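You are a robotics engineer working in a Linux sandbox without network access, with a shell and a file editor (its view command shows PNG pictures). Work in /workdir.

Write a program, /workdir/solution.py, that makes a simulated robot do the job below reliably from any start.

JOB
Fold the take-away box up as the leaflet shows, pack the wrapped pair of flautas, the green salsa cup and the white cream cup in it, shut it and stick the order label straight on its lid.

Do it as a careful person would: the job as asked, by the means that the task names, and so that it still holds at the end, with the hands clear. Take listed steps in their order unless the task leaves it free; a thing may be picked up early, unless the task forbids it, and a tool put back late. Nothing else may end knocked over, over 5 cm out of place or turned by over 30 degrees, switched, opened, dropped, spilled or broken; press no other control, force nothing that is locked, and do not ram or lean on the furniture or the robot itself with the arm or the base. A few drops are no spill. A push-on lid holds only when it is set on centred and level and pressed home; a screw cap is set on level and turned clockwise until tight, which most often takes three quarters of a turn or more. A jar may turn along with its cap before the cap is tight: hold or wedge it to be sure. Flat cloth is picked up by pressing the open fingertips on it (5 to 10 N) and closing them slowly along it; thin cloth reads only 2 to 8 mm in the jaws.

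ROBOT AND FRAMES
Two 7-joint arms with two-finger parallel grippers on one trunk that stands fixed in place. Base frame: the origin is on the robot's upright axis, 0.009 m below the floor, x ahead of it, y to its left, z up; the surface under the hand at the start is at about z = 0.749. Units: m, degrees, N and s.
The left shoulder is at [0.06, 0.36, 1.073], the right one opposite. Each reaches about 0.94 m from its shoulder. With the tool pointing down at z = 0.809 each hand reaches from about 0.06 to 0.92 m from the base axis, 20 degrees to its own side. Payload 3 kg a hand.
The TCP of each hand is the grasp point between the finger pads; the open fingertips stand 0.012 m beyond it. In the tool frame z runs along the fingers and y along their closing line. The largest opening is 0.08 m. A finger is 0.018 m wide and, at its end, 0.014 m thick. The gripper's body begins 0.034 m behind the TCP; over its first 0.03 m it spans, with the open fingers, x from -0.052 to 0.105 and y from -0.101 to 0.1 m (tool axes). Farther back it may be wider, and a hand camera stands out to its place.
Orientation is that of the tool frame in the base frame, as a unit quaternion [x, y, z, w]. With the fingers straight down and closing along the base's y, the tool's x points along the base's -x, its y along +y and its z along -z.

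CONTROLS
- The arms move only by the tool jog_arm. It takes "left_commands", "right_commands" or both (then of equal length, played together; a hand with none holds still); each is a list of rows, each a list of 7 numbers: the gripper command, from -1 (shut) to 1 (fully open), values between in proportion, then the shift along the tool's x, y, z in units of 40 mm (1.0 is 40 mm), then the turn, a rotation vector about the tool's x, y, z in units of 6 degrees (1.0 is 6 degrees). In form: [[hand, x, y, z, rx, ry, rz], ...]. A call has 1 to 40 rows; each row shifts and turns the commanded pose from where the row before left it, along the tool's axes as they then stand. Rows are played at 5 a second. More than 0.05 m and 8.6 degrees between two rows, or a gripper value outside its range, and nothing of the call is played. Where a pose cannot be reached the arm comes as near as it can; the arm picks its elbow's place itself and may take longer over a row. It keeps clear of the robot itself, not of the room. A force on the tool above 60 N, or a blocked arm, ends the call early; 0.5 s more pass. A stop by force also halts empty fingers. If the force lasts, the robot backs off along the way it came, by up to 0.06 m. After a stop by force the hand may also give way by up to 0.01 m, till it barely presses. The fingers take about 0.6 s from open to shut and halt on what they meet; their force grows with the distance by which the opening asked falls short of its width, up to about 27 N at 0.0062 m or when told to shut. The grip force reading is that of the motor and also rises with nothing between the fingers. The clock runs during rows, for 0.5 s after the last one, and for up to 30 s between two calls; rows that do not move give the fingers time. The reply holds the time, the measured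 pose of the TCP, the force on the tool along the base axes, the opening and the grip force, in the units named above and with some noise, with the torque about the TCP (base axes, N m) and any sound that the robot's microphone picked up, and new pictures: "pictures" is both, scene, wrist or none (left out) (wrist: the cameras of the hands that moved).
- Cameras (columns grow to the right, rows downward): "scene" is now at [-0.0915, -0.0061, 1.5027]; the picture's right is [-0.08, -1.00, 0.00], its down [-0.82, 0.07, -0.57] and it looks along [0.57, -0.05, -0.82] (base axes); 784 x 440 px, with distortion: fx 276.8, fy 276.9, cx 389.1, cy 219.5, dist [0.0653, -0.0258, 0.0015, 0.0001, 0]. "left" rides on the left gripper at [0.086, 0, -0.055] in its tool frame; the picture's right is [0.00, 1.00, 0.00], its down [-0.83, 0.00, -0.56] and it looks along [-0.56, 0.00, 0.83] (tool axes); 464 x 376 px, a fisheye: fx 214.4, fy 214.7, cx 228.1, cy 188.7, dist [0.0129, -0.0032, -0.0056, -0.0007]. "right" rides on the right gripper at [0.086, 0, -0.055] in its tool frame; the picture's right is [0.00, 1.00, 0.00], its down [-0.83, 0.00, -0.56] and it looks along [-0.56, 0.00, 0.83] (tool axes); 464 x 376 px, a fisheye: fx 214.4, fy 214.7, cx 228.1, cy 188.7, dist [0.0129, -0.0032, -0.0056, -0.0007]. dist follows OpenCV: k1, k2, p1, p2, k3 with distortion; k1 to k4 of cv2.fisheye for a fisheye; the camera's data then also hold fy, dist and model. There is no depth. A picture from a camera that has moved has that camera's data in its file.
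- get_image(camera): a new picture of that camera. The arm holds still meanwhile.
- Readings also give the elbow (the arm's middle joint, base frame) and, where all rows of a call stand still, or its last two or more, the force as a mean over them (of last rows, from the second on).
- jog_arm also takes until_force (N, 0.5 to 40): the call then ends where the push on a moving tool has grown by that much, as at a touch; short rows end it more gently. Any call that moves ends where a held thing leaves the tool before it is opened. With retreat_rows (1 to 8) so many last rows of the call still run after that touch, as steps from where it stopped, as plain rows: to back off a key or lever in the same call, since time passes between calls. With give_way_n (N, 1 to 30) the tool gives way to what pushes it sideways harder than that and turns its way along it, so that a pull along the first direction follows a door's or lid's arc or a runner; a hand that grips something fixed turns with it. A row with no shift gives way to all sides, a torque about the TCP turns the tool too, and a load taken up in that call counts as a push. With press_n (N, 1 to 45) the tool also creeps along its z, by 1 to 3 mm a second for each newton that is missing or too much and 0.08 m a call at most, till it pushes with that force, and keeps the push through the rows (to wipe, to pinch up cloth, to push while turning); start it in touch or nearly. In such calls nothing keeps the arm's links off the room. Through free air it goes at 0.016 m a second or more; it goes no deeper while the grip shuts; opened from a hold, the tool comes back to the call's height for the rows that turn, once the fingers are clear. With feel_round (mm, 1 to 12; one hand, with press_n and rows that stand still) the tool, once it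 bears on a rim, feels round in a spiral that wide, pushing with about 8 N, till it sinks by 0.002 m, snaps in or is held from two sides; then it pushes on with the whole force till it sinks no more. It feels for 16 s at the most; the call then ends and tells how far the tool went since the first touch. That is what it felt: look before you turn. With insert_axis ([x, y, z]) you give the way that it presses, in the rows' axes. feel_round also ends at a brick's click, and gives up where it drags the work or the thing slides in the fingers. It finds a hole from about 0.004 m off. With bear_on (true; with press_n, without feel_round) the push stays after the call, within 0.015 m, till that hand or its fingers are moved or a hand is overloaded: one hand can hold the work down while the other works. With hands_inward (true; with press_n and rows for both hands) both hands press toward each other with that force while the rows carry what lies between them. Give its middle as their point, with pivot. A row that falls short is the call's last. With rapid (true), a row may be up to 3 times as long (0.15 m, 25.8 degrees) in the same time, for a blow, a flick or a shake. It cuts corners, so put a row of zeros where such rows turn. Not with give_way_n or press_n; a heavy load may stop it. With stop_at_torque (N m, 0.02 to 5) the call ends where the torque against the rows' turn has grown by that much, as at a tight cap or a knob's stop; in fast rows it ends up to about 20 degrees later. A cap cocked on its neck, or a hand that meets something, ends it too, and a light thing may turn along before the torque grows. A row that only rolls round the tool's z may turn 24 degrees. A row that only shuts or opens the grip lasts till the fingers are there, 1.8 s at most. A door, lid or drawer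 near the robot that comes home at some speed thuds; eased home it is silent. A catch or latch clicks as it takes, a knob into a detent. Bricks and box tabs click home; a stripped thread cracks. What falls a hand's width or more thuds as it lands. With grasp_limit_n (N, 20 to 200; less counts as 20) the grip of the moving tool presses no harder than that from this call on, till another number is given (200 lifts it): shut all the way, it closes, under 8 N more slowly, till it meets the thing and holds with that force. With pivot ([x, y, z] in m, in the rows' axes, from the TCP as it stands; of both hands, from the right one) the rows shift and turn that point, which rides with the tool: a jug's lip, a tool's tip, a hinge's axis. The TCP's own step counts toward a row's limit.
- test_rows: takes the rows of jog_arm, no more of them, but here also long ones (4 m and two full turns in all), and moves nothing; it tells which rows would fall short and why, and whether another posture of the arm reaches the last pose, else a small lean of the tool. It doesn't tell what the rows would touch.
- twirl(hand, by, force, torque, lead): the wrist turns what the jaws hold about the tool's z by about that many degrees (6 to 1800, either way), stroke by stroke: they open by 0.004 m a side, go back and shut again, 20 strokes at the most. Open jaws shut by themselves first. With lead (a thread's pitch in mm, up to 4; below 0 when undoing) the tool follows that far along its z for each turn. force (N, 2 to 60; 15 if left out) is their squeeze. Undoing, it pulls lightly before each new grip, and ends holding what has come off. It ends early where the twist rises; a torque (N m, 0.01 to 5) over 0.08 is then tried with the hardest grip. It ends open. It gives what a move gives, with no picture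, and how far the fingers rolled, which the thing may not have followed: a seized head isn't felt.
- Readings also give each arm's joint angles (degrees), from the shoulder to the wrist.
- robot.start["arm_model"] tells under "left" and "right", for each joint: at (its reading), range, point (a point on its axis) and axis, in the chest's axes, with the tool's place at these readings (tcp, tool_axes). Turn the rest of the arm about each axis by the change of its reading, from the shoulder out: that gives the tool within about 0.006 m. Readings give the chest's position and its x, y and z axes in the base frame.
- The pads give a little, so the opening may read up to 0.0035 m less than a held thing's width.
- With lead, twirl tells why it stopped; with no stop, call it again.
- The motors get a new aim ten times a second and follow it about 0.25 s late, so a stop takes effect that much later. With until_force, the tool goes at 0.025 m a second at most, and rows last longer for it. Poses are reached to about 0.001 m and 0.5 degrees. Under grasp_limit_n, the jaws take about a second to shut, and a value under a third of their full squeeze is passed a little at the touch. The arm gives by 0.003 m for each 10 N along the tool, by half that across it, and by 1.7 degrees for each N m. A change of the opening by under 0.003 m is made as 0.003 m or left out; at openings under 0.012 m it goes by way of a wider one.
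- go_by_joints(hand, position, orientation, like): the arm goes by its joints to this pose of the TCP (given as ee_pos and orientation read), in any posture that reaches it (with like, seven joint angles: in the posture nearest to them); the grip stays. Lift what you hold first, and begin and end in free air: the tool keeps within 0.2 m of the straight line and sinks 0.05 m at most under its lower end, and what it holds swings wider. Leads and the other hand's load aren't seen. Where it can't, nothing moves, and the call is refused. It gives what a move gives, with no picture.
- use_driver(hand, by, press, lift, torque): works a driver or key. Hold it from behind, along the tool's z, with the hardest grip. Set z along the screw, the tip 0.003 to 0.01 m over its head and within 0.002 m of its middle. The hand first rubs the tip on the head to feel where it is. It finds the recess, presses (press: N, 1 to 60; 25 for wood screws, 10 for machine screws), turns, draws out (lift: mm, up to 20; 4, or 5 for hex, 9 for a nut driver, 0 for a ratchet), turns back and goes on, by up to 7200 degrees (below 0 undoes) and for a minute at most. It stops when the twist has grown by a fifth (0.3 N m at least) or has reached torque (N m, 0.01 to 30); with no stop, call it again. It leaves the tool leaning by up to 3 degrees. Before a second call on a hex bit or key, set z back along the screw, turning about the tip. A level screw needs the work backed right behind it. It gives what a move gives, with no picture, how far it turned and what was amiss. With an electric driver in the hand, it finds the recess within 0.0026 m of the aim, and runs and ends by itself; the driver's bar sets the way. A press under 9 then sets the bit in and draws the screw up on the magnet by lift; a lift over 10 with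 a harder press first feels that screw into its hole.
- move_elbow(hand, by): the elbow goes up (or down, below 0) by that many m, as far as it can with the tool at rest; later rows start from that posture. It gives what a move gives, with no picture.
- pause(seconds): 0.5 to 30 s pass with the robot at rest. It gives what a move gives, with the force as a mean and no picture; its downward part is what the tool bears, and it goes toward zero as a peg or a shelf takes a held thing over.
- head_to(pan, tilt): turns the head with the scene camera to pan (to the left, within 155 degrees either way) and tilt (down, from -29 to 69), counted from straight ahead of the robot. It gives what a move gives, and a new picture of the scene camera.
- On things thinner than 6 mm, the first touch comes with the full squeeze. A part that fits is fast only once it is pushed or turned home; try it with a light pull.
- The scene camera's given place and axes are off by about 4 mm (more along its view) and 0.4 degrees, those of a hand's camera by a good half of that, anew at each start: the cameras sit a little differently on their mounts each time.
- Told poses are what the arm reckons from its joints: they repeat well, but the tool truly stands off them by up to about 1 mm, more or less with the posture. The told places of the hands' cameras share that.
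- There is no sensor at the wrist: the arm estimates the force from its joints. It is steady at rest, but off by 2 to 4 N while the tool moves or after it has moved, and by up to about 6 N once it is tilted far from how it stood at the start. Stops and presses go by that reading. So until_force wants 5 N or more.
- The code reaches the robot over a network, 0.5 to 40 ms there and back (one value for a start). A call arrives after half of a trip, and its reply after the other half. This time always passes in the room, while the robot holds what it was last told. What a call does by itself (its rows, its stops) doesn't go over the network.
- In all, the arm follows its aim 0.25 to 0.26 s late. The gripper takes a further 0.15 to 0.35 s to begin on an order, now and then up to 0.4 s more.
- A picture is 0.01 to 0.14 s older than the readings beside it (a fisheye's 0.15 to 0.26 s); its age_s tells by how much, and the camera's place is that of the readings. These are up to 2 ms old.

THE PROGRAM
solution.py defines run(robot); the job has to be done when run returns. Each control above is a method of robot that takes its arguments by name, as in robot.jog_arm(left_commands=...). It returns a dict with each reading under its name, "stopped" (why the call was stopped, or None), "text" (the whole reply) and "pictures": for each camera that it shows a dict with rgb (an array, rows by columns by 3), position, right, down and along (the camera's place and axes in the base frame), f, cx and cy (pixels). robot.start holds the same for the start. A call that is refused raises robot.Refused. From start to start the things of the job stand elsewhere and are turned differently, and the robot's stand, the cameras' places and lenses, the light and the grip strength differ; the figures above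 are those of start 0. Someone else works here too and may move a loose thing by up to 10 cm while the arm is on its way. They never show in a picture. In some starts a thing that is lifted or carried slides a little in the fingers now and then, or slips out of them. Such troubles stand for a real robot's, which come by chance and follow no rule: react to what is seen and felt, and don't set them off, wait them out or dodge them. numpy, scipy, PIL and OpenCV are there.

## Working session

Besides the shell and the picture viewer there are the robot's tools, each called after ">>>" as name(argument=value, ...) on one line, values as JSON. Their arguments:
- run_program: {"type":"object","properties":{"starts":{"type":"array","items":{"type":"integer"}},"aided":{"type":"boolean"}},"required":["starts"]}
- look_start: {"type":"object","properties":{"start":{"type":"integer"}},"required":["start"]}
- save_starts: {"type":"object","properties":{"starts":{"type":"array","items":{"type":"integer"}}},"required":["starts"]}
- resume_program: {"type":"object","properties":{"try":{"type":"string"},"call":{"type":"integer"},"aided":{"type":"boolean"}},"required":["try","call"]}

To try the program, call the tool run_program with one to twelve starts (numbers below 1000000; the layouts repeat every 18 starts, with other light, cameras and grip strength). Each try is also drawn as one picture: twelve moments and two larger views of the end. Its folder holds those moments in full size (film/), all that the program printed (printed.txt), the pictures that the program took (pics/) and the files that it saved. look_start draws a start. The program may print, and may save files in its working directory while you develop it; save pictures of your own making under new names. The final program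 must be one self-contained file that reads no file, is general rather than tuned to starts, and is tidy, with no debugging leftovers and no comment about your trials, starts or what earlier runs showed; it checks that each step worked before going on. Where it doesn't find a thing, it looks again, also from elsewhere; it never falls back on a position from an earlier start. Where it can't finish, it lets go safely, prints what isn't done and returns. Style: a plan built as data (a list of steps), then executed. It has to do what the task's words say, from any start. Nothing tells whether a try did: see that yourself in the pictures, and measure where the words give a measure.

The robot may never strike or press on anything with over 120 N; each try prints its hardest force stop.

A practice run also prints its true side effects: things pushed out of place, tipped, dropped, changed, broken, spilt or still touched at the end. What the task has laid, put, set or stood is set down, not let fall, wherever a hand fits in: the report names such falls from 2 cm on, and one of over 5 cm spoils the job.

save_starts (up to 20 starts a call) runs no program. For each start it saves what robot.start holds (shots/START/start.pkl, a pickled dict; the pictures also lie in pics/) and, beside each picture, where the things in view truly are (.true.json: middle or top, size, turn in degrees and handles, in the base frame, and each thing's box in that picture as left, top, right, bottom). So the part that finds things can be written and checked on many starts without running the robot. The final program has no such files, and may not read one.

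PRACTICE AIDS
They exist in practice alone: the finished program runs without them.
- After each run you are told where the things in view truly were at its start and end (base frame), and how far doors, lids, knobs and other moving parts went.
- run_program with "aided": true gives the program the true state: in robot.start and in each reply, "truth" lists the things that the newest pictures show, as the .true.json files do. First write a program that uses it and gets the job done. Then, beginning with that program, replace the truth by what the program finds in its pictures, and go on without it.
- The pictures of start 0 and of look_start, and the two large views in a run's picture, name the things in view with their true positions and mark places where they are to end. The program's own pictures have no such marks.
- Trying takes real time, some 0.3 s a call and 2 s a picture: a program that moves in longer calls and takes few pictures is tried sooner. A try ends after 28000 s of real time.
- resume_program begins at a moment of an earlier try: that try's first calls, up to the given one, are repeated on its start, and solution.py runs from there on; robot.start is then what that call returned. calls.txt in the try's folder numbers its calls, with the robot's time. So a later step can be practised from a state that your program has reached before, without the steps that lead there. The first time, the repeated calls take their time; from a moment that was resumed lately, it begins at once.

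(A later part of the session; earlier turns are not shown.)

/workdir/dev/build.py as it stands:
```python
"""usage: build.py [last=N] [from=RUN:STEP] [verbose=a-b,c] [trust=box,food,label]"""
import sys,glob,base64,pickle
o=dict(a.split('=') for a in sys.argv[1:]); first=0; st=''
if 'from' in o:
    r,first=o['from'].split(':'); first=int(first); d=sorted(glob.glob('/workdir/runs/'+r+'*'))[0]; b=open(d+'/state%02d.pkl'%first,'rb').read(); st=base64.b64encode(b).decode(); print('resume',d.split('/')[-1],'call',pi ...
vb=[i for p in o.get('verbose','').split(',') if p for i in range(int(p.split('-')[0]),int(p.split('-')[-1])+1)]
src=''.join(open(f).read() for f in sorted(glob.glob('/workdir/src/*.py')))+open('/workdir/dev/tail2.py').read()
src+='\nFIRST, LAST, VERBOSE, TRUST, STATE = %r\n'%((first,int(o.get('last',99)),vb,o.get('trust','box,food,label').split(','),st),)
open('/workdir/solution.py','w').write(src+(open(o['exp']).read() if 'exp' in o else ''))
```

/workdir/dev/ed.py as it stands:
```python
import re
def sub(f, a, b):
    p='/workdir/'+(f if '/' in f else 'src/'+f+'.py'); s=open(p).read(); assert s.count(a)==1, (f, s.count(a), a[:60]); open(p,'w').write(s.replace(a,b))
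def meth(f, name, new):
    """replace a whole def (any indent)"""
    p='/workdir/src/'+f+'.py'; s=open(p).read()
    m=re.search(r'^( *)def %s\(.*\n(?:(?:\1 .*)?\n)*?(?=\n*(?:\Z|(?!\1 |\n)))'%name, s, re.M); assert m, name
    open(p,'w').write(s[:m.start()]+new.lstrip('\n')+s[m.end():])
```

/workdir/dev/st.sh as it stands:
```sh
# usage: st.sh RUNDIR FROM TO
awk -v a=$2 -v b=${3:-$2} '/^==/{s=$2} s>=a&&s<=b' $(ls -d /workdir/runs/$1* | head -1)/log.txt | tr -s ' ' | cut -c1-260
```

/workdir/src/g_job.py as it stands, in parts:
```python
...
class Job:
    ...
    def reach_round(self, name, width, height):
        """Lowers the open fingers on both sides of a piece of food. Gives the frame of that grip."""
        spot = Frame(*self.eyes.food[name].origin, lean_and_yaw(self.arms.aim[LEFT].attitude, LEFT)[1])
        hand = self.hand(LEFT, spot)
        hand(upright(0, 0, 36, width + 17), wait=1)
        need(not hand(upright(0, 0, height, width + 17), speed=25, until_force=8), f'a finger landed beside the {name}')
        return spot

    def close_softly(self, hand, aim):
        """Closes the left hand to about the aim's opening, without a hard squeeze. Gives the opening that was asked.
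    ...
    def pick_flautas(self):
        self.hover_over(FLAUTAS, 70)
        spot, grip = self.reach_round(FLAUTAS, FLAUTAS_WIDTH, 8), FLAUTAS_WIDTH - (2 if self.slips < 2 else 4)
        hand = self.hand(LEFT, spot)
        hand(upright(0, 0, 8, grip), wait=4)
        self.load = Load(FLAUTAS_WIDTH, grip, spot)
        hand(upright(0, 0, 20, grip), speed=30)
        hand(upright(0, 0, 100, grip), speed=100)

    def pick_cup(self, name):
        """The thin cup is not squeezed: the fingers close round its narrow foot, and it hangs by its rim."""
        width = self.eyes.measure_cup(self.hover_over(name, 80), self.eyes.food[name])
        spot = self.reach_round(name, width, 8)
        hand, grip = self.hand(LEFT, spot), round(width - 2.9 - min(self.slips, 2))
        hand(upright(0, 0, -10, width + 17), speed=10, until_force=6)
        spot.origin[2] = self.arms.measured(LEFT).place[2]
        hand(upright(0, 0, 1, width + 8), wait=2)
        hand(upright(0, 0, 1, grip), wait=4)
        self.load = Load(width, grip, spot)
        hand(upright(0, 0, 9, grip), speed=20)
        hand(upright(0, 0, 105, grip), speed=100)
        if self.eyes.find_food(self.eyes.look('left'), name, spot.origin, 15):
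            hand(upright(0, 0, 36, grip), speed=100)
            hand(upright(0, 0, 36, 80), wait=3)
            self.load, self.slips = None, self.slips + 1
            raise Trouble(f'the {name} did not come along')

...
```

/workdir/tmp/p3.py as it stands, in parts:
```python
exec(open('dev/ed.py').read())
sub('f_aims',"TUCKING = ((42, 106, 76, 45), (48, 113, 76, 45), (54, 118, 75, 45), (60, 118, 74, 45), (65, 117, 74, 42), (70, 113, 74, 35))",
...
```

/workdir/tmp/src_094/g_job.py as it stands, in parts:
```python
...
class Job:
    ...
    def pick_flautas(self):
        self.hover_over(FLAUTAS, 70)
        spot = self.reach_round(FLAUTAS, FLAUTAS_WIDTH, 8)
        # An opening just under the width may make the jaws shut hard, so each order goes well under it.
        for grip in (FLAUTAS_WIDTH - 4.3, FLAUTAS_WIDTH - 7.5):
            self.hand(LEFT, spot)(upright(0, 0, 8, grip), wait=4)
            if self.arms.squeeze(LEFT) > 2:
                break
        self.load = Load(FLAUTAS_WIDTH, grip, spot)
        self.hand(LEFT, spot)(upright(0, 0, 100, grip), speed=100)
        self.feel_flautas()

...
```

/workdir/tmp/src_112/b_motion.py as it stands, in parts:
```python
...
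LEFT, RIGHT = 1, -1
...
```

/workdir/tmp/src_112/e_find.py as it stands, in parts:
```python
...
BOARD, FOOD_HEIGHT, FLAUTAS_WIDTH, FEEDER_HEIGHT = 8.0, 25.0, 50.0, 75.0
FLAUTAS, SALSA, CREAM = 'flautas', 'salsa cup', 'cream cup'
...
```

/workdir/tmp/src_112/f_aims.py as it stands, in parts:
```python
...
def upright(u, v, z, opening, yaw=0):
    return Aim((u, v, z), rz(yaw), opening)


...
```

>>> run_program(starts=[26,31,57,63], aided=true)

```text
start 26: the program ran to its end; ended at 492 s after 387 calls; force stops 0; side effects: none; picture: runs/115_start26/film.png
truly, at the start (base frame, m): take-away box middle [0.448, -0.156, 0.75], turned -39.0 degrees; wrapped pair of flautas middle [0.579, 0.287, 0.77], turned -91.0 degrees; take-away box inside top [0.45, -0.153, 0.752], turned -39.0 degrees; green salsa cup middle [0.479, 0.327, 0.769], turned -91.0 degrees; white cream cup middle [0.479, 0.25, 0.769], turned -91.0 degrees; order label middle [0.404, -0.467, 0.824], turned -87.0 degrees; take-away box right back ear middle [0.601, -0.161, 0.75], turned to 0.0 degrees (shut 90.0, open 0.0); take-away box right wall top middle [0.577, -0.259, 0.75], turned to 0.0 degrees (shut 90.0, open 0.0); take-away box right outer wall middle [0.55, -0.238, 0.75], turned to 0.0 degrees (shut 90.0, open 0.0); take-away box right inner wall middle [0.604, -0.281, 0.75], turned to 0.0 degrees (shut 90.0, open 0.0); take-away box right lid wing middle [0.65, -0.08, 0.75], turned to 0.0 degrees (shut 90.0, open 0.0); take-away box right front ear middle [0.486, -0.304, 0.75], turned to -0.0 degrees (shut 90.0, open 0.0); take-away box back wall middle [0.506, -0.084, 0.75], turned to -0.0 degrees (shut 90.0, open 0.0); take-away box lid middle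 [0.563, -0.012, 0.75], turned to 0.0 degrees (shut 90.0, open 0.0); take-away box front wall middle [0.39, -0.229, 0.75], turned to 0.0 degrees (shut 90.0, open 0.0); box leaflet middle [0.877, -0.166, 0.882], turned -100.0 degrees
truly, at the end (base frame, m): take-away box middle [0.448, -0.156, 0.75], turned -39.0 degrees; wrapped pair of flautas middle [0.579, 0.287, 0.77], turned -91.0 degrees; take-away box inside top [0.45, -0.153, 0.752], turned -39.0 degrees; green salsa cup middle [0.479, 0.327, 0.769], turned -91.0 degrees; white cream cup middle [0.479, 0.25, 0.769], turned -91.0 degrees; order label middle [0.404, -0.467, 0.824], turned -87.0 degrees; pink prep board middle [0.521, 0.288, 0.753], turned -91.0 degrees; take-away box right front ear middle [0.486, -0.304, 0.75], turned to -0.0 degrees (shut 90.0, open 0.0); take-away box right outer wall middle [0.55, -0.238, 0.75], turned to 0.0 degrees (shut 90.0, open 0.0); striped tortilla cloth middle [0.722, 0.422, 0.767], its own corners [[0.824, 0.377, 0.753], [0.78, 0.461, 0.756], [0.671, 0.399, 0.757], [0.759, 0.415, 0.771]], 19% lying open; take-away box right wall top middle [0.577, -0.259, 0.75], turned to 0.0 degrees (shut 90.0, open 0.0); take-away box right inner wall middle [0.604, -0.281, 0.75], turned to 0.0 degrees (shut 90.0, open 0.0); take-away box front wall middle [0.39, -0.229, 0.75], turned to 0.0 degrees (shut 90.0, open 0.0); take-away box right back ear middle [0.601, -0.161, 0.75], turned to 0.0 degrees (shut 90.0, open 0.0); take-away box tuck flap middle [0.618, 0.056, 0.75], turned to -0.0 degrees (shut 90.0, open 0.0); take-away box left lid wing middle [0.477, 0.057, 0.75], turned to 0.0 degrees (shut 90.0, open 0.0)
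truly, parts that move: take-away box right back ear turns from 90 (shut) to 0 (open) degrees: 0 at the start, 0 to 0 on the way, 0 at the end; take-away box right wall top turns from 90 (shut) to 0 (open) degrees: 0 at the start, 0 to 0 on the way, 0 at the end; take-away box right outer wall turns from 90 (shut) to 0 (open) degrees: 0 at the start, 0 to 0 on the way, 0 at the end; take-away box right inner wall turns from 90 (shut) to 0 (open) degrees: 0 at the start, 0 to 0 on the way, 0 at the end; take-away box right lid wing turns from 90 (shut) to 0 (open) degrees: 0 at the start, 0 to 0 on the way, 0 at the end; take-away box right front ear turns from 90 (shut) to 0 (open) degrees: -0 at the start, -0 to -0 on the way, -0 at the end; take-away box back wall turns from 90 (shut) to 0 (open) degrees: -0 at the start, -0 to -0 on the way, -0 at the end; take-away box lid turns from 90 (shut) to 0 (open) degrees: 0 at the start, 0 to 0 on the way, 0 at the end

start 31: the program ran to its end; ended at 486 s after 392 calls; force stops 0; side effects: none; picture: runs/115_start31/film.png
truly, at the start (base frame, m): take-away box middle [0.533, 0.114, 0.746], turned -134.0 degrees; wrapped pair of flautas middle [0.5, 0.517, 0.765], turned -22.0 degrees; take-away box inside top [0.536, 0.111, 0.748], turned -134.0 degrees; green salsa cup middle [0.428, 0.447, 0.765], turned -22.0 degrees; white cream cup middle [0.502, 0.417, 0.765], turned -22.0 degrees; order label middle [0.533, -0.37, 0.82], turned -63.0 degrees; take-away box right back ear middle [0.515, -0.038, 0.746], turned to 0.0 degrees (shut 90.0, open 0.0); take-away box right lid wing middle [0.591, -0.094, 0.746], turned to 0.0 degrees (shut 90.0, open 0.0); take-away box back wall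 middle [0.6, 0.05, 0.746], turned to -0.0 degrees (shut 90.0, open 0.0); take-away box right outer wall middle [0.443, 0.02, 0.746], turned to 0.0 degrees (shut 90.0, open 0.0); pink prep board middle [0.48, 0.468, 0.749], turned -22.0 degrees; take-away box lid middle [0.666, -0.013, 0.746], turned to 0.0 degrees (shut 90.0, open 0.0); take-away box right wall top middle [0.419, -0.006, 0.746], turned to 0.0 degrees (shut 90.0, open 0.0); take-away box right inner wall middle [0.396, -0.03, 0.746], turned to 0.0 degrees (shut 90.0, open 0.0); take-away box tuck flap middle [0.73, -0.074, 0.746], turned to -0.0 degrees (shut 90.0, open 0.0); take-away box right front ear middle [0.382, 0.088, 0.746], turned to -0.0 degrees (shut 90.0, open 0.0)
truly, at the end (base frame, m): take-away box middle [0.533, 0.114, 0.746], turned -134.0 degrees; wrapped pair of flautas middle [0.499, 0.516, 0.765], turned -22.0 degrees; take-away box inside top [0.536, 0.111, 0.748], turned -134.0 degrees; green salsa cup middle [0.428, 0.447, 0.765], turned -22.0 degrees; white cream cup middle [0.502, 0.417, 0.765], turned -22.0 degrees; order label middle [0.533, -0.37, 0.82], turned -63.0 degrees; pink prep board middle [0.48, 0.468, 0.749], turned -22.0 degrees; take-away box right lid wing middle [0.591, -0.094, 0.746], turned to 0.0 degrees (shut 90.0, open 0.0); take-away box right back ear middle [0.515, -0.038, 0.746], turned to 0.0 degrees (shut 90.0, open 0.0); take-away box lid middle [0.666, -0.013, 0.746], turned to 0.0 degrees (shut 90.0, open 0.0); take-away box back wall middle [0.6, 0.05, 0.746], turned to -0.0 degrees (shut 90.0, open 0.0); take-away box tuck flap middle [0.73, -0.074, 0.746], turned to -0.0 degrees (shut 90.0, open 0.0); striped tortilla cloth middle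 [0.722, 0.547, 0.763], its own corners [[0.828, 0.513, 0.749], [0.776, 0.592, 0.752], [0.674, 0.519, 0.753], [0.759, 0.544, 0.767]], 19% lying open; take-away box left front ear middle [0.551, 0.266, 0.746], turned to -0.0 degrees (shut 90.0, open 0.0); take-away box right outer wall middle [0.443, 0.02, 0.746], turned to 0.0 degrees (shut 90.0, open 0.0); take-away box right wall top middle [0.419, -0.006, 0.746], turned to 0.0 degrees (shut 90.0, open 0.0)
truly, parts that move: take-away box right back ear turns from 90 (shut) to 0 (open) degrees: 0 at the start, 0 to 0 on the way, 0 at the end; take-away box right lid wing turns from 90 (shut) to 0 (open) degrees: 0 at the start, 0 to 0 on the way, 0 at the end; take-away box back wall turns from 90 (shut) to 0 (open) degrees: -0 at the start, -0 to -0 on the way, -0 at the end; take-away box right outer wall turns from 90 (shut) to 0 (open) degrees: 0 at the start, 0 to 0 on the way, 0 at the end; take-away box lid turns from 90 (shut) to 0 (open) degrees: 0 at the start, 0 to 0 on the way, 0 at the end; take-away box right wall top turns from 90 (shut) to 0 (open) degrees: 0 at the start, 0 to 0 on the way, 0 at the end; take-away box right inner wall turns from 90 (shut) to 0 (open) degrees: 0 at the start, 0 to 0 on the way, 0 at the end; take-away box tuck flap turns from 90 (shut) to 0 (open) degrees: -0 at the start, -0 to -0 on the way, -0 at the end

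start 57: the program ran to its end; ended at 511 s after 404 calls; force stops 0; side effects: none; picture: runs/115_start57/film.png
truly, at the start (base frame, m): take-away box middle [0.405, -0.004, 0.738], turned -112.0 degrees; wrapped pair of flautas middle [0.313, 0.335, 0.758], turned 85.0 degrees; take-away box inside top [0.408, -0.006, 0.74], turned -112.0 degrees; green salsa cup middle [0.408, 0.286, 0.757], turned 85.0 degrees; white cream cup middle [0.415, 0.367, 0.757], turned 85.0 degrees; order label middle [0.51, -0.446, 0.812], turned -47.0 degrees; take-away box right lid wing middle [0.535, -0.176, 0.738], turned to 0.0 degrees (shut 90.0, open 0.0); take-away box lid middle [0.576, -0.073, 0.738], turned to -0.0 degrees (shut 90.0, open 0.0); take-away box tuck flap middle [0.657, -0.106, 0.738], turned to -0.0 degrees (shut 90.0, open 0.0); take-away box right back ear middle [0.444, -0.152, 0.738], turned to 0.0 degrees (shut 90.0, open 0.0); take-away box back wall middle [0.491, -0.039, 0.738], turned to -0.0 degrees (shut 90.0, open 0.0); take-away box left lid wing middle [0.618, 0.029, 0.738], turned to 0.0 degrees (shut 90.0, open 0.0); striped tortilla cloth middle [0.578, 0.501, 0.755], its own corners [[0.688, 0.477, 0.741], [0.628, 0.551, 0.743], [0.534, 0.468, 0.744], [0.616, 0.501, 0.759]], 19% lying open; pink prep board middle [0.37, 0.33, 0.741], turned 85.0 degrees; take-away box right outer wall middle [0.356, -0.125, 0.738], turned to 0.0 degrees (shut 90.0, open 0.0); label feeder middle [0.529, -0.428, 0.774], turned -47.0 degrees
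truly, at the end (base frame, m): take-away box middle [0.405, -0.004, 0.738], turned -112.0 degrees; wrapped pair of flautas middle [0.313, 0.336, 0.758], turned 85.0 degrees; take-away box inside top [0.408, -0.006, 0.74], turned -112.0 degrees; green salsa cup middle [0.408, 0.286, 0.757], turned 85.0 degrees; white cream cup middle [0.415, 0.367, 0.757], turned 85.0 degrees; order label middle [0.51, -0.446, 0.812], turned -47.0 degrees; pink prep board middle [0.37, 0.33, 0.741], turned 85.0 degrees; take-away box right back ear middle [0.444, -0.152, 0.738], turned to 0.0 degrees (shut 90.0, open 0.0); take-away box right lid wing middle [0.535, -0.176, 0.738], turned to 0.0 degrees (shut 90.0, open 0.0); take-away box left front ear middle [0.365, 0.144, 0.738], turned to -0.0 degrees (shut 90.0, open 0.0); take-away box right outer wall middle [0.356, -0.125, 0.738], turned to 0.0 degrees (shut 90.0, open 0.0); take-away box right wall top middle [0.343, -0.157, 0.738], turned to 0.0 degrees (shut 90.0, open 0.0); take-away box back wall middle [0.491, -0.039, 0.738], turned to -0.0 degrees (shut 90.0, open 0.0); take-away box left inner wall middle [0.479, 0.181, 0.738], turned to 0.0 degrees (shut 90.0, open 0.0); take-away box lid middle [0.576, -0.073, 0.738], turned to -0.0 degrees (shut 90.0, open 0.0); take-away box right inner wall middle [0.33, -0.189, 0.738], turned to 0.0 degrees (shut 90.0, open 0.0)
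truly, parts that move: take-away box right lid wing turns from 90 (shut) to 0 (open) degrees: 0 at the start, 0 to 0 on the way, 0 at the end; take-away box lid turns from 90 (shut) to 0 (open) degrees: -0 at the start, -0 to -0 on the way, -0 at the end; take-away box tuck flap turns from 90 (shut) to 0 (open) degrees: -0 at the start, -0 to -0 on the way, -0 at the end; take-away box right back ear turns from 90 (shut) to 0 (open) degrees: 0 at the start, 0 to 0 on the way, 0 at the end; take-away box back wall turns from 90 (shut) to 0 (open) degrees: -0 at the start, -0 to -0 on the way, -0 at the end; take-away box left lid wing turns from 90 (shut) to 0 (open) degrees: 0 at the start, 0 to 0 on the way, 0 at the end; take-away box right outer wall turns from 90 (shut) to 0 (open) degrees: 0 at the start, 0 to 0 on the way, 0 at the end; take-away box left inner wall turns from 90 (shut) to 0 (open) degrees: 0 at the start, 0 to 0 on the way, 0 at the end

start 63: the program ran to its end; ended at 488 s after 385 calls; force stops 0; side effects: none; picture: runs/115_start63/film.png
truly, at the start (base frame, m): take-away box middle [0.531, 0.013, 0.749], turned -56.0 degrees; wrapped pair of flautas middle [0.447, 0.337, 0.768], turned 107.0 degrees; take-away box inside top [0.534, 0.015, 0.75], turned -56.0 degrees; green salsa cup middle [0.552, 0.327, 0.767], turned 107.0 degrees; white cream cup middle [0.53, 0.402, 0.767], turned 107.0 degrees; order label middle [0.5, -0.428, 0.822], turned -59.0 degrees; take-away box right inner wall middle [0.641, -0.153, 0.749], turned to 0.0 degrees (shut 90.0, open 0.0); take-away box right wall top middle [0.622, -0.124, 0.749], turned to 0.0 degrees (shut 90.0, open 0.0); take-away box right outer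 wall middle [0.603, -0.095, 0.749], turned to 0.0 degrees (shut 90.0, open 0.0); take-away box right front ear middle [0.522, -0.139, 0.749], turned to -0.0 degrees (shut 90.0, open 0.0); pink prep board middle [0.501, 0.353, 0.751], turned 107.0 degrees; take-away box left lid wing middle [0.624, 0.208, 0.749], turned to 0.0 degrees (shut 90.0, open 0.0); take-away box right back ear middle [0.675, -0.038, 0.749], turned to 0.0 degrees (shut 90.0, open 0.0); box leaflet middle [0.896, -0.093, 0.88], turned -101.0 degrees; take-away box left back ear middle [0.54, 0.166, 0.749], turned to 0.0 degrees (shut 90.0, open 0.0); label feeder middle [0.523, -0.415, 0.785], turned -59.0 degrees
truly, at the end (base frame, m): take-away box middle [0.531, 0.013, 0.749], turned -56.0 degrees; wrapped pair of flautas middle [0.447, 0.336, 0.768], turned 107.0 degrees; take-away box inside top [0.534, 0.015, 0.75], turned -56.0 degrees; green salsa cup middle [0.552, 0.327, 0.767], turned 107.0 degrees; white cream cup middle [0.53, 0.402, 0.767], turned 107.0 degrees; order label middle [0.5, -0.428, 0.822], turned -59.0 degrees; pink prep board middle [0.501, 0.353, 0.751], turned 107.0 degrees; take-away box left inner wall middle [0.421, 0.179, 0.749], turned to 0.0 degrees (shut 90.0, open 0.0); take-away box right outer wall middle [0.603, -0.095, 0.749], turned to 0.0 degrees (shut 90.0, open 0.0); take-away box right wall top middle [0.622, -0.124, 0.749], turned to 0.0 degrees (shut 90.0, open 0.0); take-away box left wall top middle [0.44, 0.151, 0.749], turned to 0.0 degrees (shut 90.0, open 0.0); take-away box right inner wall middle [0.641, -0.153, 0.749], turned to 0.0 degrees (shut 90.0, open 0.0); take-away box left back ear middle [0.54, 0.166, 0.749], turned to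 0.0 degrees (shut 90.0, open 0.0); take-away box right front ear middle [0.522, -0.139, 0.749], turned to -0.0 degrees (shut 90.0, open 0.0); take-away box right back ear middle [0.675, -0.038, 0.749], turned to 0.0 degrees (shut 90.0, open 0.0); take-away box left outer wall middle [0.459, 0.122, 0.749], turned to 0.0 degrees (shut 90.0, open 0.0)
truly, parts that move: take-away box right inner wall turns from 90 (shut) to 0 (open) degrees: 0 at the start, 0 to 0 on the way, 0 at the end; take-away box right wall top turns from 90 (shut) to 0 (open) degrees: 0 at the start, 0 to 0 on the way, 0 at the end; take-away box right outer wall turns from 90 (shut) to 0 (open) degrees: 0 at the start, 0 to 0 on the way, 0 at the end; take-away box right front ear turns from 90 (shut) to 0 (open) degrees: -0 at the start, -0 to -0 on the way, -0 at the end; take-away box left lid wing turns from 90 (shut) to 0 (open) degrees: 0 at the start, 0 to 0 on the way, 0 at the end; take-away box right back ear turns from 90 (shut) to 0 (open) degrees: 0 at the start, 0 to 0 on the way, 0 at the end; take-away box left back ear turns from 90 (shut) to 0 (open) degrees: 0 at the start, 0 to 0 on the way, 0 at the end; take-away box left inner wall turns from 90 (shut) to 0 (open) degrees: 0 at the start, 0 to 0 on the way, 0 at the end
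```

```bash
cd /workdir && for s in 26 31 57 63; do echo $s $(wc -l < runs/115_start$s/g.txt); awk '{printf "%s:%s ", $1,$3}' runs/115_start$s/g.txt; echo; head -2 runs/115_start$s/g.txt; done
```

```text
26 40
48.30:48.4/2.1 48.65:48.4/1.6 47.90:48.0/2.7 48.30:48.4/2.2 48.65:48.4/2.1 47.80:48.0/2.9 48.20:48.4/2.2 48.65:48.4/1.9 47.80:48.0/2.5 48.20:48.4/2.2 48.65:48.4/1.8 47.80:48.0/2.5 48.20:48.0/2.0 48.50:48.4/1.6 47.80:48.0/2.6 48.20:48.0/2.2 48.50:48.7/2.5 47.80:48.0/2.2 48.20:48.0/1.7 48.65:48.4/1.6 47.80:48.0/2.5 48.20:48.4/1.9 48.65:48.4/2.0 47.80:48.0/2.6 48.20:48.4/2.2 47.65:47.7/3.0 47.95:48.0/2.6 47.40:47.7/2.6 47.90:48.0/2.2 47.30:47.7/3.0 47.90:48.0/2.6 47.30:47.4/3.5 47.80:48.0/2.6 48.20:48.4/2.1 47.65:47.7/2.8 48.10:48.0/2.7 47.40:47.7/3.2 47.90:48.0/2.5 47.30:47.7/3.8 47.90:48.0/2.8 
48.30 48.4/2.1 48.4/2.1 67.0 63.9 67.0 62.9 60.1 65.1 61.1
48.65 48.4/1.8 48.4/1.6 67.3 64.2 67.3 63.2 60.5 65.4 61.4
31 40
48.30:48.2/1.5 48.65:48.6/1.2 47.90:48.2/2.7 48.40:48.6/3.3 48.00:48.2/3.4 48.65:49.0/2.6 48.25:48.2/2.4 48.75:49.0/2.2 48.25:48.6/3.6 47.85:48.2/3.5 48.40:48.6/3.5 48.00:48.2/3.1 48.55:48.6/1.5 48.00:48.2/2.7 48.40:48.6/2.0 47.85:47.9/1.9 48.25:48.2/1.2 48.55:48.6/1.5 47.85:47.9/2.3 48.25:48.2/1.7 48.55:48.2/2.1 48.75:48.6/0.9 47.90:47.9/2.0 48.30:48.2/1.2 48.65:48.6/1.1 47.85:47.9/2.0 48.25:48.2/2.2 47.55:47.5/3.0 48.00:47.9/2.1 47.30:47.5/3.2 47.85:47.9/1.9 48.25:48.2/3.1 47.65:47.9/2.7 48.10:48.2/2.4 47.55:47.5/2.5 48.00:48.2/2.4 47.40:47.5/3.1 47.90:47.9/2.6 48.25:48.2/2.4 47.65:47.9/2.7 
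48.30 48.2/1.4 48.2/1.5 67.0 64.1 67.0 63.0 60.1 65.2 60.8
48.65 48.6/1.9 48.6/1.2 67.3 64.4 67.3 63.4 60.5 65.2 61.2
57 40
48.30:48.5/3.6 47.95:48.3/4.0 48.70:48.9/2.5 48.20:48.5/3.5 47.95:48.3/4.0 48.70:48.9/2.7 48.20:48.5/4.0 47.95:48.3/3.9 48.70:48.9/2.6 48.20:48.5/3.9 47.95:48.3/4.2 48.70:48.9/2.9 48.20:48.5/4.1 47.95:48.3/4.2 48.70:48.9/2.7 48.20:48.5/3.6 47.95:48.3/4.1 48.70:48.9/2.2 48.20:48.5/3.5 47.95:48.3/4.1 48.70:48.9/2.6 48.20:48.5/3.3 47.95:48.3/5.0 48.70:48.9/2.4 48.20:48.5/4.3 47.95:48.3/4.6 47.70:48.3/4.9 47.55:48.3/5.4 47.50:48.3/5.6 47.50:48.3/5.7 47.50:48.3/5.7 47.50:48.1/5.5 47.40:47.7/7.7 48.00:48.3/3.9 47.70:48.3/4.0 47.55:48.3/5.4 47.50:48.3/4.8 47.50:48.3/5.3 47.50:48.1/5.8 47.40:48.1/5.3 
48.30 48.5/3.3 48.5/3.6 67.0 64.0 67.0 63.0 60.1 65.1 60.9
47.95 48.3/3.9 48.3/4.0 66.6 63.6 66.6 62.6 59.6 64.7 60.7
63 40
48.30:48.6/2.1 47.85:48.2/2.4 48.55:48.6/1.8 48.00:48.2/3.0 48.65:48.6/1.9 48.00:48.2/2.1 48.65:48.6/1.7 48.00:48.2/2.4 48.75:49.0/1.7 48.10:48.2/2.2 48.75:49.0/1.2 48.10:48.2/2.0 48.75:49.0/1.9 48.10:48.2/1.7 48.75:49.0/2.0 48.10:48.2/2.2 48.75:49.0/1.7 48.10:48.2/2.9 48.75:49.0/1.3 48.10:48.2/2.4 48.75:49.0/1.6 48.10:48.2/2.4 48.75:49.0/1.2 48.10:48.2/2.2 48.75:49.0/2.2 48.10:48.2/2.4 47.75:48.2/3.2 47.40:47.9/3.4 47.30:47.9/4.0 48.25:48.2/1.7 47.75:48.2/2.4 47.40:47.9/3.4 47.30:47.9/3.6 48.25:48.2/2.6 47.75:48.2/2.8 47.40:47.2/6.0 47.40:47.9/3.9 47.30:47.9/3.2 48.25:48.2/2.2 47.75:48.2/2.8 
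48.30 48.6/1.9 48.6/2.1 67.0 64.1 67.0 63.0 60.1 65.2 60.8
47.85 48.2/2.5 48.2/2.4 67.7 64.4 67.7 63.4 60.5 65.5 61.6
```

```bash
cd /workdir && python - <<'E'
exec(open('dev/ed.py').read())
sub('g_job','''        spot, grip = self.reach_round(FLAUTAS, FLAUTAS_WIDTH, 8), FLAUTAS_WIDTH - (2 if self.slips < 2 else 4)
        hand = self.hand(LEFT, spot)
        hand(upright(0, 0, 8, grip), wait=4)
''','''        spot = self.reach_round(FLAUTAS, FLAUTAS_WIDTH, 8)
        hand = self.hand(LEFT, spot)
        grip = self.close_softly(hand, upright(0, 0, 8, FLAUTAS_WIDTH - 2.5 - min(self.slips, 2) / 2))
''')
sub('g_job','''        hand, grip = self.hand(LEFT, spot), round(width - 2.9 - min(self.slips, 2))
''','''        hand = self.hand(LEFT, spot)
''')
sub('g_job','''        hand(upright(0, 0, 1, width + 8), wait=2)
        hand(upright(0, 0, 1, grip), wait=4)
''','''        grip = self.close_softly(hand, upright(0, 0, 1, width - 2.9 - min(self.slips, 2)))
''')
E
sed -n 278,345p src/g_job.py; sh dev/st.sh 112_start31 7 9 | cut -c1-190; grep -h END runs/112_start{26,31,30,32,33,34}/log.txt | cut -c1-250; for s in 26 30 31 32 33 34 35 54 55 57 63 65; do echo $s $(grep -A3 "== 25" runs/112_start$s/log.txt | grep look | head -1| cut -c1-150); done
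```

```text
        need(all(self.eyes.creases[ear] > 45 for ear in ears), 'an ear does not stay in')

    def raise_side(self, side):
        """The other hand tilts the box, so that this one gets round the flat side flap and bends it up."""
        def tilted(aim):
            return aim.turned(rx(-tilt), (0, edge, 0))

        hand, (_, edge, tilt) = self.hand(side), HOLDS[side]
        grip = self.here(-side)
        self.hand(-side)(tilted(grip.on(LEFT)).on(LEFT), speed=60)
        hand(tilted(astride_side(-245, 40, 37)), tilted(astride_side(-245, -16, 37)), speed=160)
        hand(*map(tilted, (astride_side(-217, -14, 40), astride_side(-214, 0, 42),
                           round_side_flap(12, 25, 46, 50), round_side_flap(14, 30, 46))), speed=70)
        hand(tilted(round_side_flap(14, 30)), wait=2)
        self.move({side: [round_side_flap(40, 20)], -side: [grip]}, speed=60)
        hand(round_side_flap(58, 12), round_side_flap(75, 8), round_side_flap(90, 3), speed=80, wait=6)
        hand(astride_side(-100, 100, 25), speed=35)
        hand(astride_side(-72, 96, 45), astride_side(-60, 82, 55), speed=80, wait=6)

    def square_first_side(self):
        """The far finger pulls the back wall upright; the side wall, pressed against its edge, keeps it so."""
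        hand = self.hand(RIGHT)
        hand(astride_side(-150, 110, 55), astride_side(-175, 130, 45), at_side_wall(0, -215, 130, 38, 80), speed=150)
        hand(at_side_wall(20, -200, 66, 39, 80), at_side_wall(20, -170, 28, 46, 80), speed=80)
        hand(at_side_wall(20, -142, 29, 52, 80, 3), at_side_wall(20, -128, 41, 59, 80, 6),
             at_side_wall(20, -103, 49, 66, 80, 11), at_side_wall(-18, -102, 50, 66, 80, 10), speed=60)
        hand(at_side_wall(-19, -91, 50, 66, 80, 4), at_side_wall(-18, -93, 50, 60, 80, -9), speed=20)
        hand(at_side_wall(-18, -93, 50, 50, 46, -9), speed=30, ease=True, wait=1)
        hand(at_side_wall(-18, -93, 50, 45, 46, -10, 40), astride_side(-93, 50, 45), astride_side(-93, 50, 28),
             astride_side(-93, 49, 12), astride_side(-93, 46, 2), speed=40)

    def stand_second_side(self):
        hand, other, grip = self.hand(LEFT), self.hand(RIGHT), self.here(RIGHT)
        hand(astride_side(-150, 110, 55), astride_side(-250, 125, 25), speed=150)
        hand(astride_side(-250, 58, 25), astride_side(-200, 58, 32), astride_side(-160, 58, 45), speed=80)
        hand(astride_side(-130, 50, 45), astride_side(-100, 50, 45), astride_side(-100, 37, 38), speed=40)
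        other(grip.but(opening=36), wait=3)
        other(Aim((-20, -100, 75), rx(15), 36), ASIDE, speed=100)
        hand(astride_side(-100, 38, 20), speed=30)

    def lock_side(self, side, v):
        """Folds the inner wall down against the outer one and presses its tabs into the floor."""
        def pads(lean, width, z=28):
            return astride_side(v + 18 * sin(lean), z, lean, width)

        hand, clicks = self.hand(side), self.arms.clicks
        hand(astride_side(v, 36, 3, 42), pads(0, 29, 25), speed=25, ease=True)
        for _ in range(3):
            # The tabs catch on the floor; the hand's turn back toward upright lifts them over it.
            hand(pads(-4, 28, 27), pads(-8, 27), pads(-8, 17), speed=15, ease=True, wait=1)
            hand(pads(-8, 13).but(opening=8), wait=3)
            hand(*[pads(*pose).but(opening=8) for pose in ((-6.5, 12), (-5, 11), (-3.5, 10))], wait=3)
            if self.arms.width(side) > 10.5:
                hand(*[pads(lean, 10).but(opening=8) for lean in (-1, 2, 5, 5, 1, -3.5)], wait=2)
            if self.arms.width(side) < 11:
                hand(pads(-3.5, 10, 12).but(opening=8), speed=15, wait=1)
                hand(pads(-2, 12, 14).but(opening=13), wait=4)
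            hand(pads(0, 24, 25), speed=30, ease=True, wait=1)
            if self.arms.clicks >= clicks + 2:
                break
        need(self.arms.clicks >= clicks + 2, f'the {NAME[side]} tabs did not click in')
        self.eyes.creases.update({f'{NAME[side]} {part}': 90 for part in ('front ear', 'back ear', 'outer', 'top', 'inner')},
                                 back=89)

    def change_hands(self):
        left, right, grip = self.hand(LEFT), self.hand(RIGHT), HOLDS[LEFT][0]
        along = self.here(RIGHT).place[0] - grip.place[0]
        right(grip.but((along, 0, 0), opening=20), grip.but(opening=20), speed=60)
== 7 square the right side @86
 t146 R[0 -215 130] w79.9 
 t148 R[20 -170 28] w79.9 
 t151 R[-18 -102 50] w79.9 
 t153 R[-18 -93 50] d[-0 -3 -1] w79.9 F[3 -7 3] 
 t155 R[-18 -93 50] d[0 -3 -1] w45.7 F[3 -7 2] 
 t161 R[-9 -93 46] d[0 -2 4] w46.1 g3 F[1 -8 4] right hand out of reach, approached as far as the arm can: row 20 (row 20: the arm would meet the other arm; short by 0.003 m and 6.0 degrees)
== 8 lock the right side @92
 t165 R[-9 -94 25] d[1 -3 0] w26.6 g6 F[0 -6 6] 
 t169 R[-9 -96 28] w17.6 g3 F[1 -6 3] 
 t170 R[-9 -96 28] w10.8 g28 F[1 -8 2] 
 t172 R[-9 -95 28] w9.4 g20 
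 t174 R[-9 -95 12] d[1 -1 11] w9.7 g22 F[-5 -13 30] 
 t175 R[-9 -94 14] d[0 -1 7] w13.7 g5 F[-4 -10 21] heard: click, click 
 t176 R[-9 -94 25] d[0 -2 -1] w24.5 g3 F[2 -7 -2] 
== 9 change hands @101
 t178 R[-32 -95 27] w20.5 
 t179 R[-32 -95 27] w9.4 g58 
 t181 R[-32 -95 27] w9.4 g35 
 t183 L[-61 77 36] w49.7 
 t184 L[-61 159 118] w49.7 
 t186 R[-32 -95 27] w9.4 g34 
 by joints left [-8 -11 39 162 83 36 48] None
 look 9 left box[-1 1 2] y0 t0 BW=88 RIW=99 RWT=82
 box [454 -19 0] moved 2 err [-0.2 0.4 0.2] L -6/-0
END box[1 1 1] y0 t0 BW=91 L=92 TF=88 flaut[35 0 15] y0 t0 salsa[-25 -54 15] y63 t0 cream[-21 34 15] y45 t0 label[2 -34 63] y0 t2
END box[1 0 1] y0 t0 BW=91 L=92 RWT=88 TF=88 flaut[33 2 16] y0 t0 salsa[-21 -54 15] y63 t0 cream[-24 31 15] y42 t0 label[2 -36 64] y-1 t2
END box[-1 1 1] y-0 t0 BW=91 L=92 flaut[32 0 16] y-0 t0 salsa[-21 -55 15] y6 t0 cream[-23 33 15] y26 t0 label[-1 -35 64] y-0 t2
END box[0 2 1] y-0 t0 BW=91 L=92 flaut[32 2 15] y1 t0 salsa[-25 -54 16] y-72 t0 cream[-27 31 16] y-70 t0 label[-0 -34 63] y-0 t2
26 look 18 left box[0 1 1] y-0 t0 BW=90 L=-58 LLW=82 RIW=94 RLW=81 RWT=86
30 look 18 left box[-1 1 1] y0 t0 BW=89 L=-57 RIW=94 RLW=81 RWT=85
31 look 18 left box[-0 2 1] y0 t0 BW=90 L=-58 RIW=99 RLW=82 RWT=80
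32 look 18 left box[1 1 1] y0 t0 BW=90 L=-58 RIW=95 RLW=81 RWT=84
33 look 18 left box[0 0 1] y1 t0 BW=92 LLW=81 RLW=82
34 look 18 left box[-0 2 1] y1 t0 BW=90 L=-58 LLW=80 RIW=96 RLW=81 RWT=83
35 look 18 left box[-0 -0 1] y0 t0 BW=90 L=-58 LLW=81 RLW=79
54 look 18 left box[-1 0 1] y0 t0 BW=90 LLW=82 RLW=82
55 look 18 left box[0 1 1] y0 t0 BW=90 L=-59 LLW=82 RIW=92 RLW=81 RWT=88
57 look 18 left box[-0 1 1] y-1 t0 BW=89 L=-58 RLW=80
63 look 18 left box[1 1 1] y0 t0 BW=90 L=-59 RIW=96 RLW=82 RWT=84
65 look 18 left box[-1 1 1] y0 t0 BW=89 L=-58 RIW=93 RLW=81 RWT=86
```

```bash
cd /workdir && python dev/build.py trust= && sed -n 356,450p src/g_job.py && sed -n '/# ---- the label/,$p' src/g_job.py
```

```text
    # ---- the lid

    def clamp(self, side):
        hand, grip = self.hand(side), round_side_wall(28)
        self.see_box(NAME, 'lid')
        hand(grip.but((0, -70, 100)), grip.but((0, 0, 60)))
        need(not self.box_moved(*NAME), 'the box has been moved')
        hand(grip, speed=60)
        hand(grip.but(opening=0), wait=3)
        self.holds(side, 7, 12, 'the side wall')
        self.holder = side

    def unclamp(self, side):
        hand, free = self.hand(side), self.here(side).but(opening=26)
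        self.holder = None
        hand(free, wait=3)
        hand(free.but((-3, 0, 60)), speed=120)
        self.stand_by(side, ASIDE)

    def fold_wing(self, side):
        hand = self.hand(side)
        hand(at_wing(40, -190, 140), at_wing(88, -160), speed=200)
        hand(at_wing(86, -127), speed=80)
        hand(*[at_wing(*spot) for spot in ((55, -123), (40, -109), (27, -90), (18, -75), (23, -61), (26, -57))],
             speed=50, wait=14)
        hand(at_wing(15, -80), at_wing(15, -150, 115), speed=100)
        self.stand_by(side, ASIDE)
        self.eyes.creases[f'{NAME[side]} wing'] = 82
        self.see_box([side], 'lid', f'{NAME[side]} wing')
        need(self.eyes.creases[f'{NAME[side]} wing'] > 65, 'the wing does not stay in')

    def fold_tuck(self):
        """Bends the tuck flap while it swings the lid back, out of the way of the packing hand."""
        hand, lid = self.hand(LEFT), self.eyes.creases['lid'] - 1
        hand(round_tuck(lid, 0, 50).but((0, -160, 50)), round_tuck(lid, 0, 50).but(back=50))
        hand(round_tuck(lid, 0, 50), speed=80)
        self.pinch(LEFT, round_tuck(lid, 0), 'the tuck flap')
        hand(*[round_tuck(*pose) for pose in ((-15, 15), (-30, 35), (-45, 55), (-60, 75), (-75, 95), (-90, 112), (-102, 125))],
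             speed=70, wait=14)
        hand(round_tuck(-88, 108), round_tuck(-74, 90), round_tuck(-60, 72), speed=80)
        hand(round_tuck(-60, 72, 30), wait=3)
        hand(round_tuck(-60, 72, 30).but(back=50), speed=100)
        self.stand_by(LEFT, BESIDE_LID)
        self.eyes.creases.update(lid=-59, tuck=70)
        self.see_box([LEFT], 'lid', 'tuck')
        need(self.eyes.creases['lid'] < -45 and self.eyes.creases['tuck'] > 45, 'the lid does not stay back')

    def raise_lid(self):
        hand, start = self.hand(LEFT), self.eyes.creases['lid'] - 10
        hand(upright(60, -200, 230, 60, 20), behind_lid(start).but((12, 0, 120)))
        hand(behind_lid(start).but((12, 0, 0)), speed=100)
        hand(*map(behind_lid, np.linspace(start, 0, 6)), speed=80, wait=10)
        hand(behind_lid(-15), behind_lid(-30), behind_lid(-45), behind_lid(-45).but((0, 0, 80)), speed=120)
        self.stand_by(LEFT, BESIDE_LID)
        self.eyes.creases['lid'] = -24
        self.see_box([LEFT], 'lid', 'tuck')

    def shut_lid(self):
        """The hand, astride the lid's front crease, keeps the tuck flap bent till it is inside the front wall."""
        hand, lid, tuck = self.hand(LEFT), self.eyes.creases['lid'], self.eyes.creases['tuck']
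        above = on_tuck(lid, tuck, 51, 62, 13.5).but((14, 0, 16))
        hand(above.but((0, 0, 30)))
        hand(above, on_tuck(lid + 3, 90, 51, 62, 13.5), on_tuck(lid + 8, 112, 51, 62, 13.5), speed=60)
        hand(on_tuck(-8, 114, 39, 55), astride_lid_crease(-3, 112, 24, 39), speed=40, ease=True, wait=2)
        hand(astride_lid_crease(-3, 112, 34), speed=40, ease=True)
        self.unclamp(RIGHT)
        hand(*[astride_lid_crease(lid, 106, short) for lid, short in ((12, 48), (22, 57), (34, 64))], speed=35, ease=True)
        for more in (0, 8, 16):
            way = [astride_lid_crease(lid, tuck + more, 66, along) for lid, tuck, along in TUCKING]
            hand(*way[:3], speed=35, ease=True)
            jammed = hand(*way[3:], speed=25, ease=True, until_force=20)
            if not jammed:
                break
        need(not jammed, 'the tuck flap does not go in')
        hand(astride_lid_crease(74, 109, 66, 26), on_lid(76, 66, -3, 80), speed=25, ease=True)
        jammed = hand(*[on_lid(lid, 65, lean, 80) for lid, lean in ((81, 4), (85, 14), (91, 24))],
                      speed=25, wait=2, until_force=30)
        hand(on_lid(91, 65, 24, 80).but((0, 0, 40)), speed=40)
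        need(not jammed, 'the lid does not go down')
        self.eyes.creases.update({'lid': 90, 'tuck': 90, 'back': 90, 'left wing': 90, 'right wing': 90})

    def check_lid(self):
        """Presses the lid home again if it stands open."""
        hand = self.hand(LEFT)
        for _ in range(3):
            self.stand_by(LEFT, OVER_LID)
            self.see_box(NAME, 'lid')
            if self.eyes.creases['lid'] > 87:
                return
            hand(upright(-30, -70, 130, 0, 90))
            hand(upright(-30, -70, 63, 0, 90), speed=25, wait=3, until_force=25)
            hand(upright(-30, -70, 130, 0, 90), speed=40)
        need(self.eyes.creases['lid'] > 80, 'the lid does not stay shut')

    # ---- the food
    # ---- the label

    def take_label(self):
        """Peels the label off its feeder, holds it over the lid and sees how it hangs in the fingers."""
        eyes, shown = self.eyes, round_label((-35, -60, 120))
        eyes.label = self.search(RIGHT, round_about(eyes.label.origin), FEEDER_HEIGHT + 110, eyes.find_label, 'label')
        hand, corner = self.hand(RIGHT, eyes.label), round_label((-48, -26, 0), 32, opening=40)
        hand(Aim((-80, -50, 35), rx(30), 40), corner.but((-5, -30, 0)), speed=150)
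        hand(corner, speed=50)
        hand(corner.but(opening=0), wait=6)
        hand(corner.but((52, 0, 112), opening=0), speed=40)
        self.box_moved(LEFT)
        self.move({RIGHT: [round_label((0, -240, 190), 15), shown.but((0, 0, 65))], LEFT: [OVER_LID]}, speed=120)
        self.hand(RIGHT)(shown, speed=50)
        self.hand(LEFT)(upright(75, 30, 150, 80, 170), speed=120)
        grip = Frame(*eyes.box.to_base(shown.place), eyes.box.yaw)
        hang = eyes.find_held_label(eyes.look('left'), grip)
        need(hang, 'the label is not in the fingers')
        self.label_slip = grip.from_base(hang.origin)[0], hang.yaw - grip.yaw

    def lay_label(self):
        """The label's drooping far end is set on the lid and pinned there, then the right fingers slide off it."""
        def held(u, roll, opening=0):
            return round_label((u - ahead, -59.5 - abs(turn), 110), 0, roll, opening).turned(rz(turn), (-41, -60, 0))

        def pin(z):
            return upright(47, 36, z, 36, 170)

        left, right = self.hand(LEFT), self.hand(RIGHT)
        ahead, askew = self.label_slip
        turn = -askew - 1.4  # the sagging label turns to the left as it lies down
        right(held(-41, 0), held(-41, 6), held(-41, 12), held(-41, 18), held(-38, 18), speed=30)
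        left(pin(100), speed=80)
        left(pin(72), speed=40)
        left(pin(63), speed=15, wait=3)
        right(held(-38, 18, 24), wait=4)
        right(held(-82, 18, 24), speed=20)
        right(held(-95, 10, 24).but((0, -60, 55)), ASIDE, speed=150)
        left(pin(72), speed=10)
        left(upright(0, 20, 150, 80, 180), speed=120)
        self.see_box(NAME, 'lid')

    def press_label(self):
        eyes, hand = self.eyes, self.hand(LEFT)
        label = eyes.fit_label(eyes.look('left'), Frame(*eyes.box.to_base((0, -40, LID_TOP)), eyes.box.yaw))
        need(label, 'the label is not on the lid')
        u0, v0, _ = eyes.box.from_base(label.origin)
        for opening, places in ((0, (47, 28, 9, -9, -28, -47)), (36, (-47, -28, -9, 9, 28, 47, -35))):
            hand(upright(u0 + places[0], -v0, 90, opening), speed=150)
            for u in places:
                hand(upright(u0 + u, -v0, 76, opening), speed=80)
                hand(upright(u0 + u, -v0, 61 + u / 40, opening), speed=20, wait=1)
                hand(upright(u0 + u, -v0, 76, opening), speed=20)
        hand(upright(0, -40, 150, 80), speed=120)
```

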